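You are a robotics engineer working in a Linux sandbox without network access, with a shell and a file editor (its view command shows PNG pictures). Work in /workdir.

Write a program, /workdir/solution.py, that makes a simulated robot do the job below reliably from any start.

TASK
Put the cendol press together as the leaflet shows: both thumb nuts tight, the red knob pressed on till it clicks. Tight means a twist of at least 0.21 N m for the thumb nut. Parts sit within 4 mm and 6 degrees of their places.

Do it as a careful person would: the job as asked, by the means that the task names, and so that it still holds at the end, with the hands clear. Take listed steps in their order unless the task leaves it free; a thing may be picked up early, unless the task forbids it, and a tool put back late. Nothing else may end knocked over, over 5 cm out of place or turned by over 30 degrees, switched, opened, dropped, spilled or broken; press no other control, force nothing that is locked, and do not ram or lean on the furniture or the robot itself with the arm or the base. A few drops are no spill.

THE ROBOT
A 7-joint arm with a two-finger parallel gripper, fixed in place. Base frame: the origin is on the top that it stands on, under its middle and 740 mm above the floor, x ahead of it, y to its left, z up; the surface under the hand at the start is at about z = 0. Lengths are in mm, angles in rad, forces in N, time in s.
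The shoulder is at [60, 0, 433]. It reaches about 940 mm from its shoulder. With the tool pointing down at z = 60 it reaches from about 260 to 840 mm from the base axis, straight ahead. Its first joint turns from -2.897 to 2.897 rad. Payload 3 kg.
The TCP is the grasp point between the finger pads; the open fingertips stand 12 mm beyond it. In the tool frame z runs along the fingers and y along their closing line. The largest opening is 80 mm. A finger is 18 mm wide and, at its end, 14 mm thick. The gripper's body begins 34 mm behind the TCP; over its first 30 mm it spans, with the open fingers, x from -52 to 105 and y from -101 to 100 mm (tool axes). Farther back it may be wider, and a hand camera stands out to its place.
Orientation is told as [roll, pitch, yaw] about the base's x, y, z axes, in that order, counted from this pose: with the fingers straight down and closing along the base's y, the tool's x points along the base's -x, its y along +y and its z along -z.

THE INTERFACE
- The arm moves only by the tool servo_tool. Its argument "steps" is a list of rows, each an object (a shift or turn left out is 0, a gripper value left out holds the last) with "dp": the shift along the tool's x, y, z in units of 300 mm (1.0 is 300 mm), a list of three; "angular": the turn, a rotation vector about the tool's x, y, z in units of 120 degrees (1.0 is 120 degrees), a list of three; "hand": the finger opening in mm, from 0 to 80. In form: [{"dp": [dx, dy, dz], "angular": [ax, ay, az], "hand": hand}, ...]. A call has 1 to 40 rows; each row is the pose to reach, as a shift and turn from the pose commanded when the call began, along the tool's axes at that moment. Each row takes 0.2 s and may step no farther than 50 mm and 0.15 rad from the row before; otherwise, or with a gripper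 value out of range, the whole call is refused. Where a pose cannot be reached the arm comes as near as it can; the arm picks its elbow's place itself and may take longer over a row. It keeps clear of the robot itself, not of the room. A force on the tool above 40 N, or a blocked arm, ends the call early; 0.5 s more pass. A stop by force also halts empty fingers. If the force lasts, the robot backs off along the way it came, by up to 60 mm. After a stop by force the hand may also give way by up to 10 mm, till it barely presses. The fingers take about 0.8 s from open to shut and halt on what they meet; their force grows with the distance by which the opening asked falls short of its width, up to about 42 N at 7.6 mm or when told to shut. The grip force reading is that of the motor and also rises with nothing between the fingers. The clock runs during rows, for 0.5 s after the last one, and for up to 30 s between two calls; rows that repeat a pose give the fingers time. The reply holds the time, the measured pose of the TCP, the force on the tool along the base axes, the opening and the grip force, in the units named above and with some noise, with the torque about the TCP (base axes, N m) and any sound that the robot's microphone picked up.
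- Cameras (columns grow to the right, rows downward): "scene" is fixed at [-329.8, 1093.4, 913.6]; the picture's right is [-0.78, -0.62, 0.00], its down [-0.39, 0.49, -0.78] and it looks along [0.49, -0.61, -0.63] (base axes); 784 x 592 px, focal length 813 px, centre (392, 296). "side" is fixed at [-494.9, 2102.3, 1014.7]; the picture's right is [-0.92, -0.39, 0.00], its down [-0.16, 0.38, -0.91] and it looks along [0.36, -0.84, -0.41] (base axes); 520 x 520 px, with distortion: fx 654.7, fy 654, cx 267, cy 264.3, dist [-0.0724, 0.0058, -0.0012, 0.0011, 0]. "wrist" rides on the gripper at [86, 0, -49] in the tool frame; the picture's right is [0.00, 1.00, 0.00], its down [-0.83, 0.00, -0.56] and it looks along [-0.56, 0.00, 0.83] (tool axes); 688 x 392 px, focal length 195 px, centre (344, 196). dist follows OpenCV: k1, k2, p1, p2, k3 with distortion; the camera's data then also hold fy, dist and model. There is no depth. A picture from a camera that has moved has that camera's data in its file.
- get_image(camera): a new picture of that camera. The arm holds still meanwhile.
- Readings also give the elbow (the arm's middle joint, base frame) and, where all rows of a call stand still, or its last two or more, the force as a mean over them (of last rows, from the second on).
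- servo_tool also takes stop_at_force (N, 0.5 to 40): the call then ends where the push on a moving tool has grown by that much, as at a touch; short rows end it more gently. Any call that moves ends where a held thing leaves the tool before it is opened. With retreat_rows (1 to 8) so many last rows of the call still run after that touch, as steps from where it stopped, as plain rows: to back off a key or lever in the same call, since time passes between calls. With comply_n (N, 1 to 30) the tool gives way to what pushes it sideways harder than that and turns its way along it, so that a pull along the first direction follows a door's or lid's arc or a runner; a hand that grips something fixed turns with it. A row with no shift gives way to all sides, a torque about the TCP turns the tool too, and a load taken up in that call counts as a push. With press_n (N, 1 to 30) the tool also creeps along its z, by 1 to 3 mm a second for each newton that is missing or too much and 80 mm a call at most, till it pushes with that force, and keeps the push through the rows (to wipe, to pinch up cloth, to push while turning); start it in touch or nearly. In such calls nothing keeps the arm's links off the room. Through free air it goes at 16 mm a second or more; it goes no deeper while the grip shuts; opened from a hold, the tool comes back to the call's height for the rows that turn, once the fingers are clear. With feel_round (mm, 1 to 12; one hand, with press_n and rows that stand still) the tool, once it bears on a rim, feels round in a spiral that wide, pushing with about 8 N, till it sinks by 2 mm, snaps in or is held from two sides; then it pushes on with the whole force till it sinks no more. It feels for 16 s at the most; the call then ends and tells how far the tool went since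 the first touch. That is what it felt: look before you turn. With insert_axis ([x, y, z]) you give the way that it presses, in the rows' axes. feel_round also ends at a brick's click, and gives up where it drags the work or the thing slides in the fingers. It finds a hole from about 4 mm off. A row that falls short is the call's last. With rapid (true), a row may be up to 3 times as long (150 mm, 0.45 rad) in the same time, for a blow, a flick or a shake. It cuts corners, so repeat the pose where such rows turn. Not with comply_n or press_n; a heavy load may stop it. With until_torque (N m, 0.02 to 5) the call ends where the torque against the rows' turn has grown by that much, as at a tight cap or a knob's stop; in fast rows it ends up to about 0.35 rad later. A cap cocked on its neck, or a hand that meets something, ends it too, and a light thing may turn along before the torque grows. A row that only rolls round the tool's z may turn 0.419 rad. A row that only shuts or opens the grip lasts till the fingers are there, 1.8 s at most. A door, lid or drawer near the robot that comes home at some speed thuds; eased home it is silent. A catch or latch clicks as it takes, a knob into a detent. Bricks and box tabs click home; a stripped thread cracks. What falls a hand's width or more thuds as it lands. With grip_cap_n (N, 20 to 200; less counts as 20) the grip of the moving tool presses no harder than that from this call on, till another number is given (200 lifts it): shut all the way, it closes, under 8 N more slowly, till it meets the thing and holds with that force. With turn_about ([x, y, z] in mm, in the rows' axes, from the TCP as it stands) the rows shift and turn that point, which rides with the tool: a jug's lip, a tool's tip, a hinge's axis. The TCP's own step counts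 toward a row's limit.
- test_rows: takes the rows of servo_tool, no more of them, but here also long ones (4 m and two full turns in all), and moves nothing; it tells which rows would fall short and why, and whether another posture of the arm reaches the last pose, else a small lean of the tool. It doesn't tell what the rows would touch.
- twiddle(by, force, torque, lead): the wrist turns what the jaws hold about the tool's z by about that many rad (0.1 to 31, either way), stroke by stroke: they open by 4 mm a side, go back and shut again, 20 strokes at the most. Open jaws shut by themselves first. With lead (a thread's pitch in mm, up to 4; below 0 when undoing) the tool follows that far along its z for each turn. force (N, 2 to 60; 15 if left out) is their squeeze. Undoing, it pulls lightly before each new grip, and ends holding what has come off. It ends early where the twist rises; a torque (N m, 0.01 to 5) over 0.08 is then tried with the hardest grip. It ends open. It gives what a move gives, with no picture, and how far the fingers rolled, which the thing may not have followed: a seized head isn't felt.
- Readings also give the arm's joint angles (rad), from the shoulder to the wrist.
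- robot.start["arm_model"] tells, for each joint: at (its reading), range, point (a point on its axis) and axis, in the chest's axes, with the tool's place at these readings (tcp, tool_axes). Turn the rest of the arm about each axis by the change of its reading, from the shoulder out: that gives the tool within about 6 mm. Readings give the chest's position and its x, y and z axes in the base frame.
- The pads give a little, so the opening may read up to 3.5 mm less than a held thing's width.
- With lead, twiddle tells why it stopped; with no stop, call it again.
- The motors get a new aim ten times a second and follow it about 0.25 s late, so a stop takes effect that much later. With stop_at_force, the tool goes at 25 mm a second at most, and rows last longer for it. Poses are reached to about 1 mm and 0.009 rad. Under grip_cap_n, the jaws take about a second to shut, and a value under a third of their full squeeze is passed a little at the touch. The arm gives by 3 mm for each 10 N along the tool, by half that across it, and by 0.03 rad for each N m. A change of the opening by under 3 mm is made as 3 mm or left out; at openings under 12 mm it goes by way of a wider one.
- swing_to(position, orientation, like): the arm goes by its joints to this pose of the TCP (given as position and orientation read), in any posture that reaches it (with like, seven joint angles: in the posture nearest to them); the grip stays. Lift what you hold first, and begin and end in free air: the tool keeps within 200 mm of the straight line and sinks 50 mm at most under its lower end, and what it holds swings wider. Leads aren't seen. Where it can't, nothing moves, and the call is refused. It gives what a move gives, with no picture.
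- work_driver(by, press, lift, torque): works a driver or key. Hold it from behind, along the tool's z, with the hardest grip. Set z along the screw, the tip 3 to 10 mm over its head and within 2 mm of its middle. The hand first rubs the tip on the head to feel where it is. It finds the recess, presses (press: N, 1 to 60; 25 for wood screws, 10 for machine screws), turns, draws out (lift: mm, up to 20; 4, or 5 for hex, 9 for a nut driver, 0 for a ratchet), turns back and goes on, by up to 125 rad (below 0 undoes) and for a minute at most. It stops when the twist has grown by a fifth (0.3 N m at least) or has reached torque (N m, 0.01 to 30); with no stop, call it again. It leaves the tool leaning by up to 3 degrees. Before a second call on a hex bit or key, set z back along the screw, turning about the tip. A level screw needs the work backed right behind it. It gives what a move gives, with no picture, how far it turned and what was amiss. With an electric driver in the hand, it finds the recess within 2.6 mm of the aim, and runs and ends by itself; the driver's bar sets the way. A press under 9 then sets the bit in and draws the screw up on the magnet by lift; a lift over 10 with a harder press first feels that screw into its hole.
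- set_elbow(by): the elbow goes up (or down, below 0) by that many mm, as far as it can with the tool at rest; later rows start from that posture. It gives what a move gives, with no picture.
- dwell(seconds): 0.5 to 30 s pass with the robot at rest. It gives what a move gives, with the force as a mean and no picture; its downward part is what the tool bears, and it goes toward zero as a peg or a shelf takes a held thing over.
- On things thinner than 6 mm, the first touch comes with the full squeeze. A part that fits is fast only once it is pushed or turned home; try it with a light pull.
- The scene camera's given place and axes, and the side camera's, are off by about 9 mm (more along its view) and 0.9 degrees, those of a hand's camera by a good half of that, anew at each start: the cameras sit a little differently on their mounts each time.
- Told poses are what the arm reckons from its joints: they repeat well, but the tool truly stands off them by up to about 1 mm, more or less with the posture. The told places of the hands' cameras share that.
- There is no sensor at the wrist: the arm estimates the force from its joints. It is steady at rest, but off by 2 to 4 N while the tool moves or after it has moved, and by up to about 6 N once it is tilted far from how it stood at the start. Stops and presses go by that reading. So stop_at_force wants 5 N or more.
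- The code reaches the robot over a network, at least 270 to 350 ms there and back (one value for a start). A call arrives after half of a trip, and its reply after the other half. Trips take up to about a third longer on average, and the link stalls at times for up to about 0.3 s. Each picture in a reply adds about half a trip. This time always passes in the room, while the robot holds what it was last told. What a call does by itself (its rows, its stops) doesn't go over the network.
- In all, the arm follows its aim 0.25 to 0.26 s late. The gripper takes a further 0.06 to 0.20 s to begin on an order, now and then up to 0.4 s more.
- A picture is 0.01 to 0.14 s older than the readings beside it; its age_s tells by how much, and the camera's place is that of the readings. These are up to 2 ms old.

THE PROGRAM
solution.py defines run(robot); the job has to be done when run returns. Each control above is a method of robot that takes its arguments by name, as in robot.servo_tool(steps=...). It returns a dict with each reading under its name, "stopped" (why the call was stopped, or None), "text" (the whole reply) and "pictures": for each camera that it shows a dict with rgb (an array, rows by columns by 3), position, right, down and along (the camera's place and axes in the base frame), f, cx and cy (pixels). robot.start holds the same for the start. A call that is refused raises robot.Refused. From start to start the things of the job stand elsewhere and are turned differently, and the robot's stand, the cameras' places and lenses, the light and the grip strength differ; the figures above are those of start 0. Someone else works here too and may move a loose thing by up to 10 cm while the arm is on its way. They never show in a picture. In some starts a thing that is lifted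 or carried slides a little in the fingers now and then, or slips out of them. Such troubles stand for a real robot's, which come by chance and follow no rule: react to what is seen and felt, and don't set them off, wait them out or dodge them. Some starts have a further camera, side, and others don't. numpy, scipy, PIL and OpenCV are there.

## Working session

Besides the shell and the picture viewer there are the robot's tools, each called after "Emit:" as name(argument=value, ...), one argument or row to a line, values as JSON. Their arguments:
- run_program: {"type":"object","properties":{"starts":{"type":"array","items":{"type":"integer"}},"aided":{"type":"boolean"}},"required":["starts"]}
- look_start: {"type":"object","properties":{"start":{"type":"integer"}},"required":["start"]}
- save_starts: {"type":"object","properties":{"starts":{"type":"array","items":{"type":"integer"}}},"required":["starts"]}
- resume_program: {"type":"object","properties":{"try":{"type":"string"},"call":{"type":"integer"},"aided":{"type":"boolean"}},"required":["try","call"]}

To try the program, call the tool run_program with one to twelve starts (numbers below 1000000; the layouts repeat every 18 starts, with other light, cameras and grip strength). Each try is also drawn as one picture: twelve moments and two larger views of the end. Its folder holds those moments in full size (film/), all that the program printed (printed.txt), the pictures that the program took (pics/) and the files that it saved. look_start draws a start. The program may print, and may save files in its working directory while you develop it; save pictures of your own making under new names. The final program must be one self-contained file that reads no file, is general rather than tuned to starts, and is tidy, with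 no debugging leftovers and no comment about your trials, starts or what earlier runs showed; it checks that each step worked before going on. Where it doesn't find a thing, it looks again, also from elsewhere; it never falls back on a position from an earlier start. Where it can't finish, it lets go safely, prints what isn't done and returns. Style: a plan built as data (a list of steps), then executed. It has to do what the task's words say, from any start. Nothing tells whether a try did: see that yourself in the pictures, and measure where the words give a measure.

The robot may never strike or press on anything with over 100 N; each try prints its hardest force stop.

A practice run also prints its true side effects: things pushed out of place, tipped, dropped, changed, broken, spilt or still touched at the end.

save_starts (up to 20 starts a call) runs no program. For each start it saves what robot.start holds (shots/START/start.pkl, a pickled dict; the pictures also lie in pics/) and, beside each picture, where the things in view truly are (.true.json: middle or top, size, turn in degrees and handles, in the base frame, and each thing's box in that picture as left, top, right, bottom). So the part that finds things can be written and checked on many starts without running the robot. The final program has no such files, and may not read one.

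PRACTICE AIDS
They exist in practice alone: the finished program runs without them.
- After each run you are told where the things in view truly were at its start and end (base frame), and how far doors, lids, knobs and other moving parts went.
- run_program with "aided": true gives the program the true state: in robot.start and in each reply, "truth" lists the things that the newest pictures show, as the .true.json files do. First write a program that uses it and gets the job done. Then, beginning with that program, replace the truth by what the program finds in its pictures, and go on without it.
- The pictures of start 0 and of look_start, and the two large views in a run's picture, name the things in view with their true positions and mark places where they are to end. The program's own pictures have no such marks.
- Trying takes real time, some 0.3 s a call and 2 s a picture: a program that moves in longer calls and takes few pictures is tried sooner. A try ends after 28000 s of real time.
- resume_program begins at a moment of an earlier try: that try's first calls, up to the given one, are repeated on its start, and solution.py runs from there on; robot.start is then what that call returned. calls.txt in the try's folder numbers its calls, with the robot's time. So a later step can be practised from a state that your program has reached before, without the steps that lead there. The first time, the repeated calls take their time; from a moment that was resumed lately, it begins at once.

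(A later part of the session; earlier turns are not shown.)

```bash
cd /workdir && cat src/a_geometry* src/b_things* src/c_kinematics* src/d_arm* src/e_pilot*
```

```text
"""Assemble the cendol press.

The hand camera is calibrated on the spot, the parts are found by fitting their edges to its
pictures, and every move is checked against a model of what stands on the table. The job itself
is the list PLAN at the end of the file. Lengths are in mm; poses are 4 x 4 matrices.
"""
import re
from copy import copy
from dataclasses import dataclass, replace
from functools import lru_cache
from itertools import accumulate, islice, product

import cv2
import numpy as np
from scipy.linalg import block_diag
from scipy.optimize import least_squares
from scipy.spatial.transform import Rotation

# ------------------------------------------------------------------------------------ geometry

UP = np.array([0.0, 0.0, 1.0])


class Trouble(Exception):
    """A step did not go as it should."""


def shift(x=0.0, y=0.0, z=0.0):
    pose = np.eye(4)
    pose[:3, 3] = x, y, z
    return pose


def turn(x=0.0, y=0.0, z=0.0):
    """The pose that turns by a rotation vector in degrees."""
    pose = np.eye(4)
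    pose[:3, :3] = cv2.Rodrigues(np.radians([x, y, z]))[0]
    return pose


def nudge(six):
    """A small motion from three shifts and three turns in degrees."""
    return shift(*six[:3]) @ turn(*six[3:])


def inverse(pose):
    back = np.eye(4)
    back[:3, :3] = pose[:3, :3].T
    back[:3, 3] = -pose[:3, :3].T @ pose[:3, 3]
    return back


def apply(pose, points):
    return np.asarray(points, float) @ pose[:3, :3].T + pose[:3, 3]


def rotation_vector(pose):
    return Rotation.from_matrix(pose[:3, :3]).as_rotvec()


def motion(pose):
    """The reverse of nudge."""
    return np.r_[pose[:3, 3], np.degrees(rotation_vector(pose))]


def heading(pose):
    return np.degrees(np.arctan2(pose[1, 0], pose[0, 0]))


def lean(pose):
    return np.degrees(np.arccos(np.clip(pose[2, 2], -1, 1)))


def wrap(degrees, period=360.0):
    return (degrees + period / 2) % period - period / 2


def length(vectors):
    return np.linalg.norm(vectors, axis=-1)


def unit(vectors):
    return vectors / np.maximum(length(vectors), 1e-9)[..., None]


def apart(a, b):
    """The level distance between two poses."""
    return length(a[:2, 3] - b[:2, 3])


def between(start, end, pace, turning):
    """Even steps from one pose to another, of at most `pace` mm and `turning` degrees."""
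    step = motion(inverse(start) @ end)
    count = int(max(length(step[:3]) / pace, length(step[3:]) / turning)) + 1
    return [start @ nudge(step * (i + 1) / count) for i in range(count)]


def path(poses, pace, turning):
    """Even steps from the first pose through all the others."""
    return [pose for start, end in zip(poses, poses[1:]) for pose in between(start, end, pace, turning)]


def at_height(pose, z):
    return shift(z=z - pose[2, 3]) @ pose


def upright(pose, z):
    return shift(*pose[:2, 3], z) @ turn(z=heading(pose))


def slid(pose, seen):
    """The pose, shifted and turned on its support to where it is seen."""
    return shift(*seen[:2, 3]) @ turn(z=heading(seen @ inverse(pose))) @ shift(*-pose[:2, 3]) @ pose


def ring(radius, z, count):
    angle = (np.arange(count) + 0.5) * 2 * np.pi / count
    return np.c_[radius * np.cos(angle), radius * np.sin(angle), np.full(count, float(z))]


class Box:
    """A solid block, given by its spans in the axes of `pose`."""

    def __init__(self, x, y, z, pose=np.eye(4)):
        spans = np.array([x, y, z], float)
        self.half = abs(spans[:, 1] - spans[:, 0]) / 2
        self.pose = pose @ shift(*spans.mean(1))
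        self.back = inverse(self.pose)

    def distance(self, points):
        beyond = abs(apply(self.back, points)) - self.half
        return length(np.maximum(beyond, 0)) + np.minimum(beyond.max(-1), 0)

    def skin(self, step):
        axes = [np.linspace(-h, h, int(np.ceil(2 * h / step)) + 1) for h in self.half]
        grid = np.stack(np.meshgrid(*axes), -1).reshape(-1, 3)
        return apply(self.pose, grid[(abs(grid) > self.half - 1e-6).any(1)])


class Tube:
    """An upright cylinder, with a bore if one is given."""

    def __init__(self, radius, z, bore=0.0, x=0.0, y=0.0):
        self.radius, self.bore, self.z = radius, bore, z
        self.axis = np.array([x, y, 0.0])

    def distance(self, points):
        out = np.hypot(points[..., 0] - self.axis[0], points[..., 1] - self.axis[1])
        side = np.maximum(out - self.radius, self.bore - out if self.bore else -np.inf)
        end = np.maximum(self.z[0] - points[..., 2], points[..., 2] - self.z[1])
        return (np.hypot(np.maximum(side, 0), np.maximum(end, 0))
                + np.minimum(np.maximum(side, end), 0))

    def skin(self, step):
        count = max(6, int(2 * np.pi * self.radius / step))
        levels = np.linspace(*self.z, int(np.ceil((self.z[1] - self.z[0]) / step)) + 1)
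        return np.vstack([ring(self.radius, z, count) for z in levels]) + self.axis


# ----------------------------------------------------------------------- the things on the table
# Each thing has its origin in the middle of its foot and its length along x.

POST = 76.0
POST_TOP = 178.0


def tray_solids(x, y):
    return [Box((-x, x), (-y, y), (-20, 4))] + [
        solid for s in (-1, 1) for solid in (Box((s * (x - 4), s * x), (-y, y), (0, 14)),
                                             Box((-x, x), (s * (y - 4), s * y), (0, 14)))]


SOLIDS = {
    "base": [Box((-100, 100), (-60, 60), (0, 18))] + [
        Tube(radius, (18, top), x=x) for x in (-POST, POST)
        for radius, top in ((10, 70), (4, POST_TOP))],
    "post": [Tube(4, (70, POST_TOP))],
    "bowl": [Tube(34, (0, 4)), Tube(40, (4, 14), 31), Tube(47, (14, 27), 38),
             Tube(52, (27, 41), 46)],
    "cradle": [Box((-92, -20), (-29, 29), (0, 8)), Box((20, 92), (-29, 29), (0, 8)),
               Box((-20, 20), (-29, -20), (0, 8)), Box((-20, 20), (20, 29), (0, 8))],
    "spacer": [Tube(10, (0, 74))],
    "sieve": [Tube(21.5, (0, 7)), Tube(29, (7, 11)), Tube(29, (7, 21), 25)],
    "barrel": [Tube(24, (0, 60), 21)],
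    "plunger": [Tube(20.5, (0, 14)), Tube(4, (14, 138)), Tube(2.5, (138, 148))],
    "lid": [Tube(20, (0, 6), 4.3), Tube(26.8, (6, 16), 4.3)],
    "yoke": [Box((-92, 92), (-14, 14), (0, 12))],
    "nut": [Tube(8, (0, 6)), Tube(14.8, (4.8, 16))],
    "knob": [Tube(10.5, (0, 13)), Tube(19.8, (13.5, 25.5)), Tube(14, (25, 31))],
    "ribbed tray": tray_solids(120, 130) + [
        solid for s in (-1, 1) for solid in (Box((s * 51, s * 59), (-115, 15), (0, 19)),
                                             Tube(4, (0, 17), x=s * 75, y=75))],
    "blue tray": tray_solids(130, 130),
    "leaflet": [Box((-212, 212), (0, 60), (-30, 299), shift(y=-97) @ turn(x=-27))],
    "fence": [Box((-1200, 1200), (0, 400), (0, 1200))],
    "unseen": [Box((-1000, 1000), (-1000, 1000), (0, 270))],
    "stand": [Box((-260, 147), (-131, 217), (69, 101)), Tube(125, (0, 70)),
              Box((-100, 75), (-98, 98), (100, 240)), Tube(100, (100, 245), x=60),
              Tube(72, (245, 490), x=60)],
}
# The ends of thin rods, which could pass between the points of a skin.
TIPS = {"base": [(x, 0, POST_TOP - 2 - down) for x in (-POST, POST) for down in range(0, 60, 8)],
        "plunger": [(0, 0, 145 - down) for down in range(0, 60, 8)]}
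REVERSIBLE = ("spacer", "barrel", "cradle", "yoke")
UNREAL = ("fence", "unseen")    # space that the arm keeps out of, though nothing shows there


@lru_cache(maxsize=None)
def skin(kind):
    step = 40 if kind in ("stand", "leaflet") + UNREAL else 7
    return np.vstack([solid.skin(step) for solid in SOLIDS[kind]])


@lru_cache(maxsize=None)
def bounds(kind):
    return skin(kind).min(0), skin(kind).max(0)


def height(kind):
    return bounds(kind)[1][2]


def core(kind):
    return shift(z=height(kind) / 2)


def laid(kind, rotation):
    """The pose of a part so turned, with its middle over the origin and its lowest point at height 0."""
    pose = rotation @ inverse(core(kind))
    return shift(z=-apply(pose, skin(kind))[:, 2].min()) @ pose


def top_toward(kind, pose, direction):
    """The pose, told from the other end if both ends are alike and that one faces the direction."""
    if kind in REVERSIBLE and pose[:3, 2] @ direction < 0:
        return pose @ shift(z=height(kind)) @ turn(x=180)
    return pose


@dataclass(eq=False)
class Thing:
    kind: str
    pose: np.ndarray
    seat: np.ndarray = None     # its pose on the base, once it is built in

    @property
    def middle(self):
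        return (self.pose @ core(self.kind))[:3, 3]

    def distance(self, points, within=30.0):
        """How far each point is from the thing, up to `within`."""
        local = apply(inverse(self.pose), points)
        low, high = bounds(self.kind)
        near = ((local > low - within - 2) & (local < high + within + 2)).all(-1)
        distance = np.full(near.shape, float(within))
        if near.any():
            distance[near] = np.minimum(within, np.min(
                [solid.distance(local[near]) for solid in SOLIDS[self.kind]], 0))
        return distance


def clearance(points, things, radii=0.0, within=30.0):
    """The least gap that points, or spheres round them, leave to the table and the things."""
    gaps = [thing.distance(points, within + np.max(radii)) for thing in things]
    return (np.min(gaps + [points[:, 2]], 0) - radii).min()


# ------------------------------------------------------------------------------- the arm's build

SHOULDER = np.array([60.0, 0.0, 433.0])
UPPER_ARM = np.array([82.5, 0.0, 316.0])
FOREARM = np.array([-82.5, 0.0, 384.0])
WRIST_TO_TCP = np.array([-88.0, 0.0, 207.0])
JOINT_RANGE = np.array([[-2.862, 2.862], [-1.728, 1.728], [-2.862, 2.862], [0.105, 3.010],
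                        [-2.862, 2.862], [-0.576, 3.124], [-3.648, 2.077]])
JOINT_EASE = np.array([0.6, 0.4, 0.6, 0.2, 0.5, 0.25, 0.5])
CAMERA = np.array([85.0, 0.0, -49.0])
MAST = np.array([-190.0, 170.0])    # on the robot's stand, behind the shoulder
DOWN = turn(y=180)


def about(axis, angles):
    """Rotation matrices about y or z."""
    a, b = {"z": (0, 1), "y": (2, 0)}[axis]
    matrices = np.tile(np.eye(3), np.shape(angles) + (1, 1))
    matrices[..., a, a] = matrices[..., b, b] = np.cos(angles)
    matrices[..., b, a] = np.sin(angles)
    matrices[..., a, b] = -np.sin(angles)
    return matrices


def shoulder_gaps(points, axis):
    """How far points are from the arm's own shoulder, which lies along an axis."""
    points, axis = points - SHOULDER, axis[..., None, :]
    return length(points - np.clip((points * axis).sum(-1), -75, 75)[..., None] * axis) - 72


class Linkage:
    """The arm in one posture, or in many at once."""
    # Spheres that cover the forearm and the wrist: how far back and aside each lies, and its radius.
    FORE = np.array([(0, 0, 58), (0, 70, 55), (70, 80, 45), (140, 60, 45), (210, 20, 58)])
    WRIST = np.array([(165, 0, 54), (205, 0, 54), (245, 0, 54)])
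    RADII = np.r_[FORE[:, 2], WRIST[:, 2]]

    def __init__(self, joints):
        self.joints = joints
        self.frames = list(accumulate(map(about, "zyzyzyz", joints.T), np.matmul))
        self.axes = [frame[..., 2 - i % 2] for i, frame in enumerate(self.frames)]
        self.elbow = SHOULDER + self.frames[2] @ UPPER_ARM
        self.wrist = self.elbow + self.frames[3] @ FOREARM
        self.tcp = self.wrist + self.frames[5] @ WRIST_TO_TCP

    def spheres(self):
        return np.concatenate(
            [origin[..., None, :] + table[:, :2] @ np.stack([-along, self.axes[5]], -2)
             for origin, along, table in ((self.wrist, self.axes[4], self.FORE),
                                          (self.tcp, self.axes[6], self.WRIST))], -2)

    def own_gap(self):
        """The room between the wrist and the shoulder, or the elbow and the mast if that is less."""
        return np.minimum((shoulder_gaps(self.spheres(), self.axes[1]) - self.RADII).min(-1),
                          length(self.elbow[..., :2] - MAST) - 130)

    def steering(self):
        """The least joint motion for each shift and turn of the tool, as the robot's servo takes it."""
        points = [SHOULDER] * 3 + [self.elbow, self.wrist, self.wrist, self.tcp]
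        effect = np.stack([np.c_[np.cross(axis, self.tcp - point), axis]
                           for axis, point in zip(self.axes, points)], 1)
        return effect @ np.linalg.inv(effect.swapaxes(1, 2) @ effect + 1e-6 * np.eye(6))

    def strain(self):
        """How awkward each posture is: near the joints' ends, near the robot, or hard to steer."""
        room = np.minimum(self.joints - JOINT_RANGE[:, 0], JOINT_RANGE[:, 1] - self.joints)
        upper, gap = self.elbow - SHOULDER, self.own_gap()
        sideways = (upper * unit(np.cross(UP, self.tcp - SHOULDER))).sum(1)
        strain = (4 * (np.maximum(1 - room / JOINT_EASE, 0) ** 2).sum(1) + (sideways / 90) ** 2
                  + 0.1 * self.joints[:, 2] ** 2 + 0.2 * self.joints[:, 4] ** 2
                  + 30 / np.clip(gap, 1, 30) - 1 + ((55 * self.steering()[..., :3]) ** 2).sum((1, 2)))
        good = (room > 0.02).all(1) & (upper[:, 2] > -40) & (abs(sideways) < 190) & (gap > 6)
        return np.where(good, strain, np.inf)


def forward(joints):
    """The tool's pose in a posture."""
    links = Linkage(joints)
    pose = shift(*links.tcp)
    pose[:3, :3] = links.frames[6]
    return pose


def servoed(joints, poses):
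    """Where postures end if the tool goes straight from pose to pose, and their worst strain."""
    links, worst = Linkage(joints), np.zeros(len(joints))
    for pose in poses[:1] + path(poses, 12, 5):
        spin = np.cross(links.frames[6], pose[:3, :3], axis=-2).sum(-1) / 2
        error = np.c_[pose[:3, 3] - links.tcp, spin]
        links = Linkage(links.joints + np.einsum("nij,nj->ni", links.steering(), error))
        worst = np.maximum(worst, links.strain())
    return links.joints, worst


def postures(pose):
    """Joint angles that reach a pose, with the strain of each, the easiest first."""
    q7 = np.tile(np.linspace(*JOINT_RANGE[6], 240), 2)
    branch = np.repeat([1, -1], 240)
    last = pose[:3, :3] @ about("z", -q7)
    span = pose[:3, 3] - last @ WRIST_TO_TCP - SHOULDER
    a, b = length(UPPER_ARM), length(FOREARM)
    kink = np.arctan2(UPPER_ARM[0], UPPER_ARM[2]) - np.arctan2(FOREARM[0], FOREARM[2])
    with np.errstate(invalid="ignore"):
        q4 = kink + np.arccos((length(span) ** 2 - a * a - b * b) / (2 * a * b))
        in_fore = about("y", -q4) @ UPPER_ARM + FOREARM
        in_last = np.einsum("nji,nj->ni", last, span)
        q6 = (branch * np.arccos(in_fore[:, 2] / np.hypot(in_last[:, 0], in_last[:, 2]))
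              - np.arctan2(in_last[:, 0], in_last[:, 2]))
    bent = np.einsum("nij,nj->ni", about("y", q6), in_last)
    q5 = wrap(np.arctan2(0, in_fore[:, 0]) - np.arctan2(bent[:, 1], bent[:, 0]), 2 * np.pi)
    upper = last @ about("y", -q6) @ about("z", -q5) @ about("y", -q4)
    found = []
    for sign in (1, -1):
        found.append(np.c_[np.arctan2(sign * upper[:, 1, 2], sign * upper[:, 0, 2]),
< truncated lines 382-386 >
...) & (joints < JOINT_RANGE[:, 1])).all(1)]
    strain = Linkage(joints).strain()
    order = np.argsort(strain)[:np.isfinite(strain).sum()]
    return joints[order], strain[order]


def leaned_out(pose):
    """The pose, leaned away from the robot until the arm need not fold up to reach it."""
    axis = unit(np.cross(UP, pose[:3, 3] - SHOULDER))
    for angle in range(0, 45, 3):
        leaned = shift(*pose[:3, 3]) @ turn(*(angle * axis)) @ shift(*-pose[:3, 3]) @ pose
        shoulder = apply(inverse(leaned), SHOULDER)
        if length(WRIST_TO_TCP + (length(shoulder[:2]), 0, shoulder[2])) > 240:
            break
    return leaned


@lru_cache(maxsize=None)
def hand_solids(opening):
    """The hand with its camera and fingers, in the tool's axes."""
    solids = [Box((-21, 21), (-102, 102), (-34, -50)), Box((-25, 25), (-104, 104), (-50, -72)),
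              Box((-31, 31), (-102, 102), (-72, -112)), Box((-48, 48), (-98, 98), (-112, -150)),
              Box((-56, -22), (-18, 18), (-43, -85)),
              Box((0, 66), (-5, 5), (-5, 5), shift(31, 0, -97) @ turn(y=-23)),
              Box((-13, 13), (-13, 13), (-13, 13), shift(98, 0, -67) @ turn(y=-34))]
    for side in (-1, 1):
        face = side * opening / 2
        solids += [Box((-9, 9), (face, face + side * 14), (12, -6)),
                   Box((-10, 10), (face + side * 9, face + side * 20), (-6, -14)),
                   Box((-11, 11), (face + side * 13, face + side * 26), (-14, -34))]
    return solids


@lru_cache(maxsize=None)
def hand_skin(opening):
    return np.vstack([solid.skin(5 if solid.half.max() < 40 else 8 if solid.pose[2, 3] > -70 else 14)
                      for solid in hand_solids(opening)])


# ------------------------------------------------------------------------------ moving the arm

class Arm:
    """The robot's controls, taking poses in the base frame."""

    def __init__(self, robot):
        self.robot = robot
        self.heard = ""
        self.read(robot.start)
        self.aim = self.pose
        self.opening = round(self.width)

    def read(self, reply):
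        self.reply = reply
        self.pose = shift(*reply["position"]) @ DOWN
        self.pose[:3, :3] = (Rotation.from_euler("xyz", reply["orientation"]).as_matrix()
                             @ self.pose[:3, :3])
        self.joints = np.array(reply["joint angles"])
        self.force = np.array(reply.get("mean force", reply["ft_force"]))
        self.width = reply["width"]
        self.heard += str(reply.get("heard") or "")

    def follow(self, poses, **options):
        """Run one call through the poses; true if it got to the last one."""
        steps = [inverse(self.aim) @ pose for pose in poses]
        self.read(self.robot.servo_tool(steps=[
            {"dp": (step[:3, 3] / 300).tolist(), "hand": float(self.opening),
             "angular": (rotation_vector(step) / np.radians(120)).tolist()}
            for step in steps], **options))
        self.fell_short = "out of reach" in self.reply["text"]
        done = not self.reply["stopped"] and not self.fell_short
        if done:
            self.aim = poses[-1]
        elif "on the row's line" in (self.reply["stopped"] or ""):
            row = min(int(re.search(r"row (\d+)", self.reply["stopped"])[1]), len(poses))
            before, after = ([self.aim] + list(poses))[row - 1:row + 1]
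            way = unit(after[:3, 3] - before[:3, 3])
            self.aim = shift(*(way * (way @ (self.pose - after)[:3, 3]))) @ after
        else:
            self.aim = self.pose
        return done

    def through(self, goals, pace=25.0, turning=7.0, **options):
        """Go straight from pose to pose; true if nothing stopped the arm."""
        poses = path([self.aim] + goals, pace, turning)
        return all(self.follow(poses[i:i + 40], **options) for i in range(0, len(poses), 40))

    def move(self, goal, pace=25.0, turning=7.0, **options):
        return self.through([goal], pace, turning, **options)

    def go(self, goal, pace=15.0, **options):
        """Go straight to a pose where nothing should be in the way."""
        if not self.move(goal, pace, **options):
            raise Trouble("the arm was stopped on its way")

    def set_fingers(self, opening, grip_cap_n=200):
        self.opening = int(round(opening))
        self.follow([self.aim], grip_cap_n=grip_cap_n)

    def swing(self, joints):
        pose = forward(joints)
        angles = Rotation.from_matrix((pose @ DOWN)[:3, :3]).as_euler("xyz")
        self.read(self.robot.swing_to(position=pose[:3, 3].tolist(), orientation=angles.tolist(),
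                                      like=joints.tolist()))
        self.aim = self.pose if self.reply["stopped"] else pose
        return not self.reply["stopped"]

    def settle(self, goal, points, within=0.35, tries=6):
        """Correct the aim until points that ride with the tool are level with where `goal` puts them."""
        for _ in range(tries):
            error = apply(goal, points) - apply(self.pose, points)
            if length(error[:, :2]).max() < within:
                break
            middle = apply(self.pose, points).mean(0)
            spin = np.degrees(rotation_vector(goal @ inverse(self.pose)))[2] * (len(points) > 1)
            self.follow([shift(*(middle + 0.7 * error.mean(0))) @ turn(z=0.6 * spin)
                         @ shift(*-middle) @ self.aim])


def tool(yaw=0.0, tilt=0.0, roll=0.0):
    """Fingers down, turned about the vertical, then tipped toward the camera or sideways."""
    return turn(z=yaw) @ DOWN @ turn(y=tilt) @ turn(x=roll)


def bearing(point):
    return np.degrees(np.arctan2(point[1] - SHOULDER[1], point[0] - SHOULDER[0]))


def posture_near(pose, joints):
    """The easy posture nearest to the joints that reaches a pose, leaned out if need be."""
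    found, strain = map(np.concatenate, zip(postures(pose), postures(leaned_out(pose))))
    return found[np.argmin(strain + 3 * ((found - joints) ** 2).sum(1))] if len(found) else None


@dataclass
class Way:
    """Poses that the hand passes through, from free air down to its work."""
    cost: float
    poses: list
    opening: int
    shut: float                 # the fingers' opening at their work
    joints: np.ndarray = None   # the posture to begin in


class Pilot(Arm):
    """The arm among the things: it plans its ways so as to touch none of them."""

    def __init__(self, robot):
        super().__init__(robot)
        self.things = [Thing("stand", np.eye(4))]
        self.held = None
        self.hold = None    # the held thing's pose in the tool's axes
        self.tried = []     # poses at which the hand has worked without success

    def others(self, *but):
        return [thing for thing in self.things if thing is not self.held and thing not in but]

    def hand_gap(self, pose, opening, things, load=False, within=30.0):
        """The gap between the hand, with its load if asked, and the things."""
        points = hand_skin(opening)
        if load and self.held:
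            points = np.vstack([points, apply(self.hold, skin(self.held.kind))])
        gap = clearance(apply(pose, points), things, within=within)
        tips = [apply(inverse(pose) @ thing.pose, TIPS[thing.kind]) for thing in things
                if thing.kind in TIPS and apart(pose, thing.pose) < 260]
        if tips and gap > 0:
            tips = np.vstack(tips)
            gap = min(gap, *(solid.distance(tips).min() - 4 for solid in hand_solids(opening)))
        return gap

    def wrist_gap(self, joints):
        links = Linkage(joints)
        return min(clearance(links.spheres(), self.others(), links.RADII), links.own_gap(),
                   shoulder_gaps(apply(forward(joints), hand_skin(0)), links.axes[1]).min())

    def gap(self, joints):
        return min(self.hand_gap(forward(joints), round(self.width), self.others(), load=True),
                   self.wrist_gap(joints))

    def after(self, joints, poses):
        """The posture that going straight through the poses leads to; None if the arm cannot."""
        ends, strain = servoed(joints[None], [forward(joints)] + poses)
        return ends[0] if strain[0] < 20 else None

    def can_pass(self, poses):
        """Whether the arm has the reach and the room to go straight through the poses."""
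        ends = [self.after(self.joints, poses[:count + 1]) for count in range(len(poses))]
        return (all(end is not None and self.wrist_gap(end) > 10 for end in ends)
                and self.room([self.aim] + poses, self.width, load=True) > 6)

    def aloft(self, joints):
        """The posture straight above this one that first has room for a swing."""
        best = self.gap(joints), joints
        for rise in range(30, 270, 30):
            pose = shift(z=rise) @ forward(joints)
            risen = [end for end in (self.after(joints, [via]) for via in (leaned_out(pose), pose))
                     if end is not None] if best[0] < 25 else []
            if not risen or self.gap(risen[0]) < min(best[0], 1):
                break
            best = max(best, (self.gap(risen[0]), risen[0]), key=lambda pair: pair[0])
        return best[1]

    def routes(self, goal, detours):
        """Chains of postures from here to the goal, the shortest first."""
        def ways_out(joints):
            pose = forward(joints)
            out = (pose[:3, 3] - SHOULDER) * (1, 1, 0)
            lane = shift(*(unit(out) * np.clip(length(out), 380, 480) - out))
            ways = [[]]
            for level in (250, 400, 330):
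                high = shift(z=max(level - pose[2, 3], 0)) @ pose
                above, aside = (posture_near(via, joints) for via in (high, lane @ high))
                ways += [[above], [aside], [above, aside]]
            for detour in detours:
                beside = posture_near(shift(*detour) @ pose, joints)
                ways += [[beside], [beside, aside]]
            return [way for way in ways if all(posture is not None for posture in way)]
        routes = [np.array([self.joints, *first, *last[::-1], goal])
                  for first, last in product(ways_out(self.joints), ways_out(goal))]
        return sorted(routes, key=lambda route: (abs(np.diff(route, axis=0)).max(1) + 0.2).sum())

    def clear_route(self, goal):
        wanted = np.clip(min(self.gap(self.joints), self.gap(goal)) - 3, 2, 22)

        @lru_cache(maxsize=None)
        def least_gap(a, b):
            count = int(abs(np.subtract(a, b)).max() / 0.07) + 2
            least = np.inf
            for i in sorted(range(1, count), key=lambda i: i * 0.618 % 1):
                least = min(least, self.gap(np.add(a, np.subtract(b, a) * i / count)))
                if least < wanted / 2:
                    break
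            return least
        for detours in ([], ring(130, 0, 8)):
            for gap, route in product((wanted, wanted / 2), self.routes(goal, detours)):
                if all(least_gap(tuple(a), tuple(b)) >= gap for a, b in zip(route, route[1:])):
                    return route
        raise Trouble("the arm has no clear way")

    def cross(self, start, end):
        """Swing between postures: in halves if it is far or refused, a refused bit by the servo."""
        span = abs(end - start).max()
        try:
            if span < 1.4:
                return self.swing(end)
        except self.robot.Refused:
            if span < 0.2:
                return self.after(self.joints, [forward(end)]) is not None and self.move(forward(end))
        return self.cross(start, (start + end) / 2) and self.cross((start + end) / 2, end)

    def travel(self, joints):
        """Up into free air, across by the joints, and straight down to the posture."""
        clear = self.aloft(self.joints)
        if clear is not self.joints:
            self.go(forward(clear))
        above = self.aloft(joints)
        route = self.clear_route(above)
        if not all(map(self.cross, route, route[1:])):
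            raise Trouble("the arm was stopped on its way")
        if above is not joints:
            self.go(forward(joints))

    def room(self, poses, opening, *but, load=False, pace=20):
        """The least gap that the hand leaves to the things as it goes straight from pose to pose."""
        least, things = np.inf, self.others(*but)
        for pose in poses[-1:] + path(poses[::-1], pace, 8):
            least = min(least, self.hand_gap(pose, round(opening), things, load, 14))
            if least < 0:
                return least
        return self.room(poses, opening, *but, load=load, pace=5) if least < 6 < pace else least

    def ease(self, poses):
        """The best posture for passing through the poses, and what it costs the arm."""
        starts = postures(poses[0])[0][:240:3]
        ends, costs = servoed(starts, poses)
        costs += 0.25 * abs(starts - self.joints).max(1)
        best, least = None, np.inf
        for i in np.argsort(costs)[:16:4]:
            gap = min(map(self.wrist_gap, (starts[i], ends[i]))) if costs[i] < least else 0
            if gap > 6 and costs[i] + 30 / gap - 1 < least:
                best, least = starts[i], costs[i] + 30 / gap - 1
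        return best, least

    def choose(self, ways, *but, margin=1.0):
        """The way that leaves the hand most room and costs the arm least, or None."""
        def crowding(poses, opening):
            room = self.room(poses, opening, *but)
            return 8 / room if room > margin else np.inf

        def bound(way):
            steps = (motion(inverse(pose) @ way.poses[-1]) for pose in self.tried)
            return (way.cost + crowding(way.poses[-1:], way.opening)
                    + 2 * sum(length(step) < 20 for step in steps))
        best, least = None, np.inf
        for cost, way in sorted(((bound(way), way) for way in ways), key=lambda pair: pair[0]):
            if cost >= least:
                break
            way.joints, strain = self.ease(way.poses)
            if cost + strain < least:
                cost += (max(crowding(way.poses, way.opening), crowding(way.poses[-1:], way.shut))
                         - crowding(way.poses[-1:], way.opening))
                if cost + strain < least:
                    best, least = way, cost + strain
        return best and replace(best, cost=least)

    def gaze(self, point, distance, yaw, tilt):
        """Bring the camera before a point, about as asked; false if there is no room for that."""
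        sight = CAMERA + distance * apply(turn(y=-21), UP)
        for limit, more_yaw, more_tilt in product((3, 6), (0, 30, -30), (0, 10, -10, 20, -20)):
            pose = (shift(*point) @ tool(bearing(point) + yaw + more_yaw, tilt + more_tilt)
                    @ shift(*-sight))
            if self.hand_gap(pose, round(self.width), self.others(), load=True) > 24:
                joints, cost = self.ease([pose])
                if cost < limit:
                    self.travel(joints)
                    return True
        return False
```

```bash
cd /workdir && cat src/j_parts.py src/l_plan.py src/i_scout.py
```

```text
# ------------------------------------------------------------------------ how the parts are held

@dataclass
class Handling:
    grips: list         # poses of the tool in the part's axes, the best first
    opening: int        # of the fingers on their way to the part
    width: float        # what they read when they hold it
    belts: tuple = ()   # heights at which it can be pinched from any direction
    play: tuple = (2, 2, 0.3, 0.7, 0.7, 1.5)    # how it may shift and turn as they shut
    step_back: float = 35   # from over its seat, for the camera to see the seat past it
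    shallower: tuple = (0, 3)   # how much higher than its grips the part may be taken

    @property
    def gripping(self):
        """What the fingers are told: they spread to hold a part by a hole."""
        return self.width + 14 if self.opening < self.width else 0

    @property
    def released(self):
        return self.spread(12)

    def spread(self, most, width=None):
        """The opening round the part where it has some width, with at most so much to spare."""
        return min(round((width or self.width) + min(self.opening - self.width, most)), 80)


def grips(z, *tilts):
    return [shift(z=z) @ tool(0, tilt) for tilt in tilts]


HANDLING = {
    "bowl": Handling([shift(0, side * 49.5, 38) @ tool(0, 0, side * 13) for side in (1, -1)],
                     24, 4.5, play=(2, 2, 2, 3, 3, 2)),
    "cradle": Handling([shift(z=7) @ tool(yaw) for yaw in (35, -35, 60, -60, 90, 15, -15)],
                       4, 16.5, play=(0.6, 0.6, 0.5, 0.7, 0.7, 1.5), shallower=(0, 3, 6.5)),
    "spacer": Handling(grips(71, 15, 0, 30, -15), 40, 18.3, (12, 37, 62)),
    "sieve": Handling(grips(21.5, 0, 20, -20), 76, 58, (10, 18)),
    "barrel": Handling(grips(53, 0, 20, -20), 70, 48, (12, 30, 48)),
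    "plunger": Handling(grips(128, 20, 0, -20), 34, 8.1, (60, 90, 120)),
    "lid": Handling([shift(2, 0, 17.5) @ tool(0, 42), shift(1.5, 0, 26.3) @ tool(0, 42),
                     shift(-2, 0, 17.5) @ tool(0, -42)], 70, 51.5, (8, 14)),
    "yoke": Handling([shift(37, 0, 10) @ tool(0, tilt) for tilt in (20, 0)],
                     50, 27.6, (6,), step_back=-25, shallower=(0, 3, 6)),
    "nut": Handling(grips(17, 0), 44, 28.8, (8, 14)),
    "knob": Handling(grips(24, 15, 0, 30), 60, 39.1, (16, 23)),
}
WIDE, NARROW = 30, 8    # mm that the open fingers have to spare round a part
TIP_OVER = 8.5      # mm over the ground from which a part may be let tip onto its foot


def spins(kind):
    """The turns under which a part is the same."""
    return [turn(z=yaw) for yaw in range(0, 360, PERIODS.get(kind, 10))]


def holes(kind):
    """The points under a part that have to meet their counterparts."""
    return np.array([(-POST, 0, 0), (POST, 0, 0)] if kind in LONG else [(0, 0, 0)], float)


def stances(kind, hold, opening):
    """Poses over the origin in which the hand can put a part down, each with its cost."""
    grip = inverse(hold)
    axis = unit(np.cross(UP, grip[:3, 2]) + 1e-3 * grip[:3, 1])
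    for angle in range(0, 125, 5):
        pose = laid(kind, turn(*(angle * axis)))
        hand = pose @ grip
        rise, tilt = max(3 - apply(hand, hand_skin(opening))[:, 2].min(), 0), lean(hand @ DOWN)
        if rise < TIP_OVER and tilt < 78:
            cost = angle / 8 + (angle > 0) + rise / 4 + (tilt / 50) ** 2 + 10 * abs(hand[2, 1])
            yield cost, shift(z=rise) @ pose


@lru_cache(maxsize=None)
def pinches(kind):
    """Every grip by which a part can be lifted, with the cost of putting it down so and its width."""
    handling = HANDLING[kind]
    across = handling.grips + [grip for z in handling.belts for grip in grips(z, *range(0, 360, 10))]
    by_ends = [core(kind) @ turn(x=side) @ tool() for side in (-90, 90) if handling.belts]
    found = []
    for width, centred in ((handling.width, across), (height(kind), by_ends)):
        opening = handling.spread(WIDE, width)
        for grip, back, aside in product(centred, (0, 5, 9), (0, -6, 6)):
            hold = inverse(grip @ shift(aside, 0, -back))
            costs = [cost for cost, _ in stances(kind, top_toward(kind, hold, -UP), opening)]
            if costs and Thing(kind, hold).distance(hand_skin(opening)).min() > 1:
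                found.append((min(costs) + back / 7 + abs(aside) / 10, inverse(hold), width))
    return found


def ways_down(cost, pose, opening, shut, aside=0.0):
    """From above all loose things down to a pose, at the last slanting toward the robot if asked."""
    standoff = shift(*(aside * unit(pose[:3, 3] * (1, 1, 0)) + 65 * UP)) @ pose
    straight = [at_height(standoff, max(standoff[2, 3] + 40, 190)), standoff]
    leaned = [leaned_out(above) for above in straight]
    return [Way(cost + aside / 30, above + [shift(z=15) @ pose, pose], opening, shut)
            for above in ([straight] if np.allclose(straight, leaned) else [leaned, straight])]


# ------------------------------------------------------------------------------------- the plan

@dataclass
class Step:
    kind: str
    x: float            # the part's place along the base
    z: float            # the height of its foot there
    guides: list        # what it passes onto on its way down, and the height of that thing's top
    finish: callable


PLAN = [
    Step("bowl", 0, 18, [("base", 24)], Fitter.set_down),
    Step("cradle", 0, 70, [("post", POST_TOP)], Fitter.set_down),
    Step("spacer", -POST, 78, [("post", POST_TOP)], Fitter.set_down),
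    Step("spacer", POST, 78, [("post", POST_TOP)], Fitter.set_down),
    Step("sieve", 0, 71, [("cradle", 78)], Fitter.set_down),
    Step("barrel", 0, 82, [("sieve", 92)], Fitter.set_down),
    Step("plunger", 0, 82, [("barrel", 142)], Fitter.set_down),
    Step("lid", 0, 136, [("plunger", 230), ("barrel", 142)], Fitter.set_down),
    Step("yoke", 0, 152, [("plunger", 230), ("post", POST_TOP)], Fitter.let_slide),
    Step("nut", -POST, 164, [("post", POST_TOP)], Fitter.screw_tight),
    Step("nut", POST, 164, [("post", POST_TOP)], Fitter.screw_tight),
    Step("knob", 0, 223, [("plunger", 230)], Fitter.press_home),
]


def run(robot):
    fitter, undone = Fitter(robot), list(PLAN)
    try:
        fitter.scout.survey()
        while undone:
            fitter.build(undone[0])
            print(f"The {undone.pop(0).kind} is in place.")
        print("The press is assembled.")
    except (Trouble, robot.Refused) as trouble:
        print(f"Stopping: {trouble}. Not fitted: {', '.join(step.kind for step in undone)}.")
    fitter.retire()
# -------------------------------------------------------------------- keeping track of the things
# A gaze is the camera's distance, and the hand's turn and tilt in degrees.

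CALIBRATION_GAZES = [(310, -80, 5), (320, -40, 40), (290, 0, 15), (320, 40, 40), (310, 80, 5)]
SEARCH_GAZES = [(300, -45, 10), (300, 0, 32), (300, 45, 10)]
CLOSE_GAZES = [(200, -65, -10), (190, 0, 48), (200, 65, -10)]
SLIDE = (0.5, 0.3, 3, 2, 0.5, 1)    # how a thing may move in the fingers: x along their line, z up
TRAYS = {"blue tray": ("bowl", "sieve", "knob", "lid", "plunger", "barrel"),
         "ribbed tray": ("yoke", "cradle", "spacer", "spacer", "nut", "nut")}


class Scout(Eyes):
    """Leads the camera about, and keeps the arm's model of the table true."""

    def __init__(self, arm):
        super().__init__(arm)
        self.base = None
        self.clarity = 0.8      # how well the held thing's edges showed when it was taken
        self.unmoved = set()    # things that were missed in a picture, yet found in their places

    def tour(self, point, gazes):
        return [self.look() for gaze in gazes if self.arm.gaze(np.r_[point[:2], max(point[2], 15)], *gaze)]

    def overview(self, direction, yaw=0.0):
        return self.tour(SHOULDER * (1, 1, 0) + apply(turn(z=direction), (330, 0, 0)), [(410, yaw, 10)])

    def sight(self, kind, views, middle):
        """Add one of the large things, looking farther and farther round until it shows."""
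        for aside in (0, -40, 40, -80, 80, -120, 120):
            direction = bearing(middle) + aside
            views += self.overview(direction) if aside else []
            spot = SHOULDER + apply(turn(z=aside), middle - SHOULDER)
            fit = self.find(kind, views[-3:], spot, 420)
            if fit and fit.score() > GONE + 0.1:
                self.arm.things.append(Thing(kind, fit.pose))
                return self.arm.things[-1]
        raise Trouble(f"the {kind} is nowhere to be seen")

    def survey(self):
        """Find everything on the table, and calibrate the camera on the way."""
        arm, scene = self.arm, self.arm.robot.start["pictures"]["scene"]
        arm.move(at_height(arm.aim, max(arm.aim[2, 3], 335)))
        arm.things[1:] = [Thing("unseen", np.eye(4))]
        watched = scene["position"] - scene["along"] * scene["position"][2] / scene["along"][2]
        views = self.overview(bearing(watched)) or [self.look()]
        self.balance(views[0])
        self.base = self.sight("base", views, apply(views[0].camera(), 150 * UP))
        middle = self.base.pose[:3, 3]
        for aside in (-20, 20):
            views += self.overview(bearing(middle) + aside, -aside)
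        leaflet, *trays = (self.sight(kind, views, middle) for kind in ("leaflet", *TRAYS))
        beside = (inverse(leaflet.pose) @ trays[1].pose)[0, 3]
        arm.things[1:2] = [Thing("fence", leaflet.pose @ wall) for wall in (
            shift(y=97), turn(z=-90 * np.sign(beside)) @ shift(y=abs(beside) + 290))]
        views += self.tour(middle, CALIBRATION_GAZES)
        for _ in range(2):
            self.calibrate(self.base, views)
        for thing in (leaflet, *trays):
            self.seek(thing, views, 130, GONE + 0.1)
        for tray in trays:
            near = self.tour(tray.pose[:3, 3], SEARCH_GAZES)
            for kind in TRAYS[tray.kind]:
                arm.things.append(self.seek(Thing(kind, tray.pose), near))
            views += near
        self.adjust([thing for thing in arm.things if thing.kind in PATCHES], views)

    def haunts(self, last):
        """Where to look for something: at its last place, then on the trays and the base."""
        return [last] + sorted((thing.pose[:3, 3] for thing in self.arm.things if thing.kind in FLOORS),
                               key=lambda spot: length(spot - last))

    def seek(self, thing, views=None, radius=280, sure=SURE):
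        """Find a standing thing round its last place: in the views, else by looking there and elsewhere."""
        spots = self.haunts(thing.pose[:3, 3])
        for spot, seen in [(spots[0], views)] * bool(views) + [(spot, None) for spot in spots]:
            seen = seen or self.tour(spot, SEARCH_GAZES)
            fit = self.find(thing.kind, seen, spot, radius, thing) if seen else None
            NOTE("seek", thing.kind, fit and fit.score(), fit and fit.pose[:3, 3])  # DEV
            if fit and fit.score() > sure:
                self.put(thing, self.resting(thing.kind, fit.pose))
                return thing
        raise Trouble(f"the {thing.kind} is nowhere to be seen")

    def recover(self, part):
        """Find a part that has left its place, and the way that it lies."""
        for spot in self.haunts(part.middle * (1, 1, 0)):
            views, poses = [], []
            for gazes, radius in ((SEARCH_GAZES, 280), (CLOSE_GAZES, 25)):
                views += self.tour(spot, gazes) or self.tour(spot, SEARCH_GAZES)
                fit = views and self.likeliest(part, [*poses, *self.fallen_poses(part, views, spot, radius)], views)
                if not fit:
                    break
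                spot = Thing(part.kind, fit.pose).middle
                poses = [fit.pose, self.resting(part.kind, fit.pose @ core(part.kind))]
            if fit and fit.score() > FAIR:
                part.pose = self.levelled(part.kind, top_toward(part.kind, fit.pose, UP))
                return part
        raise Trouble(f"the {part.kind} is nowhere to be seen")

    def levelled(self, kind, pose):
        """The pose, set level and onto its support if it is that near to it."""
        level = upright(pose @ core(kind), Thing(kind, pose).middle[2]) @ inverse(core(kind))
        for near in (self.resting(kind, level), level):
            if abs(near - level)[2, 3] < 3.5 and abs(apply(pose - level, skin(kind))[:, 2]).max() < 3.5:
                return near
        return pose

    def put(self, thing, pose):
        """Note a thing's new pose; what is built on the base goes with it."""
        period = PERIODS.get(thing.kind, 360)
        thing.pose = pose @ turn(z=period * round((heading(thing.pose) - heading(pose)) / period))
        for part in self.arm.things:
            if part.seat is not None:
                part.pose = self.base.pose @ part.seat

    def track(self, thing, views):
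        """Follow a thing in new views; false if they show that it has left its place."""
        fit = Fit(thing.kind, thing.pose, views, self.arm.others(thing))
        if fit.count < 20:
            return True
        score = fit.snap(4, 4, 0, 0, 0, 2 * (thing.kind in PERIODS)).refine().score()
        NOTE("track", thing.kind, fit.count, round(score, 2), motion(inverse(thing.pose) @ fit.pose))  # DEV
        if score > SURE and apart(fit.pose, thing.pose) > 2:
            self.put(thing, slid(thing.pose, fit.pose))
        return score > GONE or fit.quality > SURE

    def review(self, views, near):
        """Check the loose things near one of them, and seek the missing; true if none was."""
        gone = [thing for thing in self.arm.others()
                if thing.kind in PATCHES and thing.seat is None and thing not in self.unmoved
                and apart(thing.pose, near.pose) < 230 and not self.track(thing, views)]
        for thing in gone:
            before, search = thing.pose, self.recover if is_loose_part(thing) else self.seek
            if apart(search(thing).pose, before) < 5:
                self.unmoved.add(thing)
        return not gone

    def pinpoint(self, thing, views, *but):
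        """A thing's pose in close views. Its height is left free, so that errors of the camera's
        place shift it just as they shift the part in the hand."""
        slack = {"post": 0.6, "base": 0.6}.get(thing.kind, 2.0)
        spin = slack * (thing.kind in PERIODS)
        fit = Fit(thing.kind, thing.pose, views, self.arm.others(thing, *but),
                  (slack, slack, 0.5, 0.02, 0.02, spin / 2 + 0.01))
        fit = fit.or_snapped(0.05, 2, 2, 0, 0, 0, 2 * spin)
        NOTE("pinpoint", thing.kind, fit.count, round(fit.quality, 2), motion(inverse(thing.pose) @ fit.pose), "err", ERR(thing.kind, fit.pose))  # DEV
        return fit.pose if fit.quality > 0.4 else thing.pose

    def gauge(self, view, settling=None):
        """Find how the held thing sits in the fingers, as it has just settled or after a slide;
        false if it no longer shows there."""
        arm, before = self.arm, self.arm.pose @ self.arm.hold
        kind, views = arm.held.kind, [view.riding()]
        spin = 3 * (kind in LONG)
        if settling:
            fit = Fit(kind, before, views, [], settling)
            fit = fit.or_snapped(0.05, 3 * settling[0], 3 * settling[1], 0, 0, 0, spin)
            self.clarity = max(fit.quality, SURE + 0.1)
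        else:
            pinch = upright(arm.pose @ turn(z=90), arm.pose[2, 3])

            def sunk(down):
                pose = shift(z=-down) @ before
                return Fit(kind, pose, views, [], SLIDE, inverse(pose) @ pinch)
            fit = sunk(0).or_snapped(0.08, 0, 0, 6, 0, 0, 0)
            if fit.quality < 0.9 * self.clarity:
                wide = max((sunk(down).snap(0, 0, 2, 12, 0, spin).refine() for down in range(-8, 25, 4)),
                           key=lambda other: other.quality * min(other.count / max(fit.count, 1), 1))
                fit = wide if wide.quality > fit.quality + 0.1 else fit
        NOTE("gauge", kind, fit.count, round(fit.quality, 2), round(fit.strayed(before), 1), motion(inverse(arm.pose) @ fit.pose @ inverse(arm.hold)), "err", ERR(kind, fit.pose))  # DEV
        if fit.quality > GONE and (settling or fit.strayed(before) > 0.5):
            arm.hold = inverse(arm.pose) @ fit.pose
        return fit.quality > 0.45 * self.clarity
```

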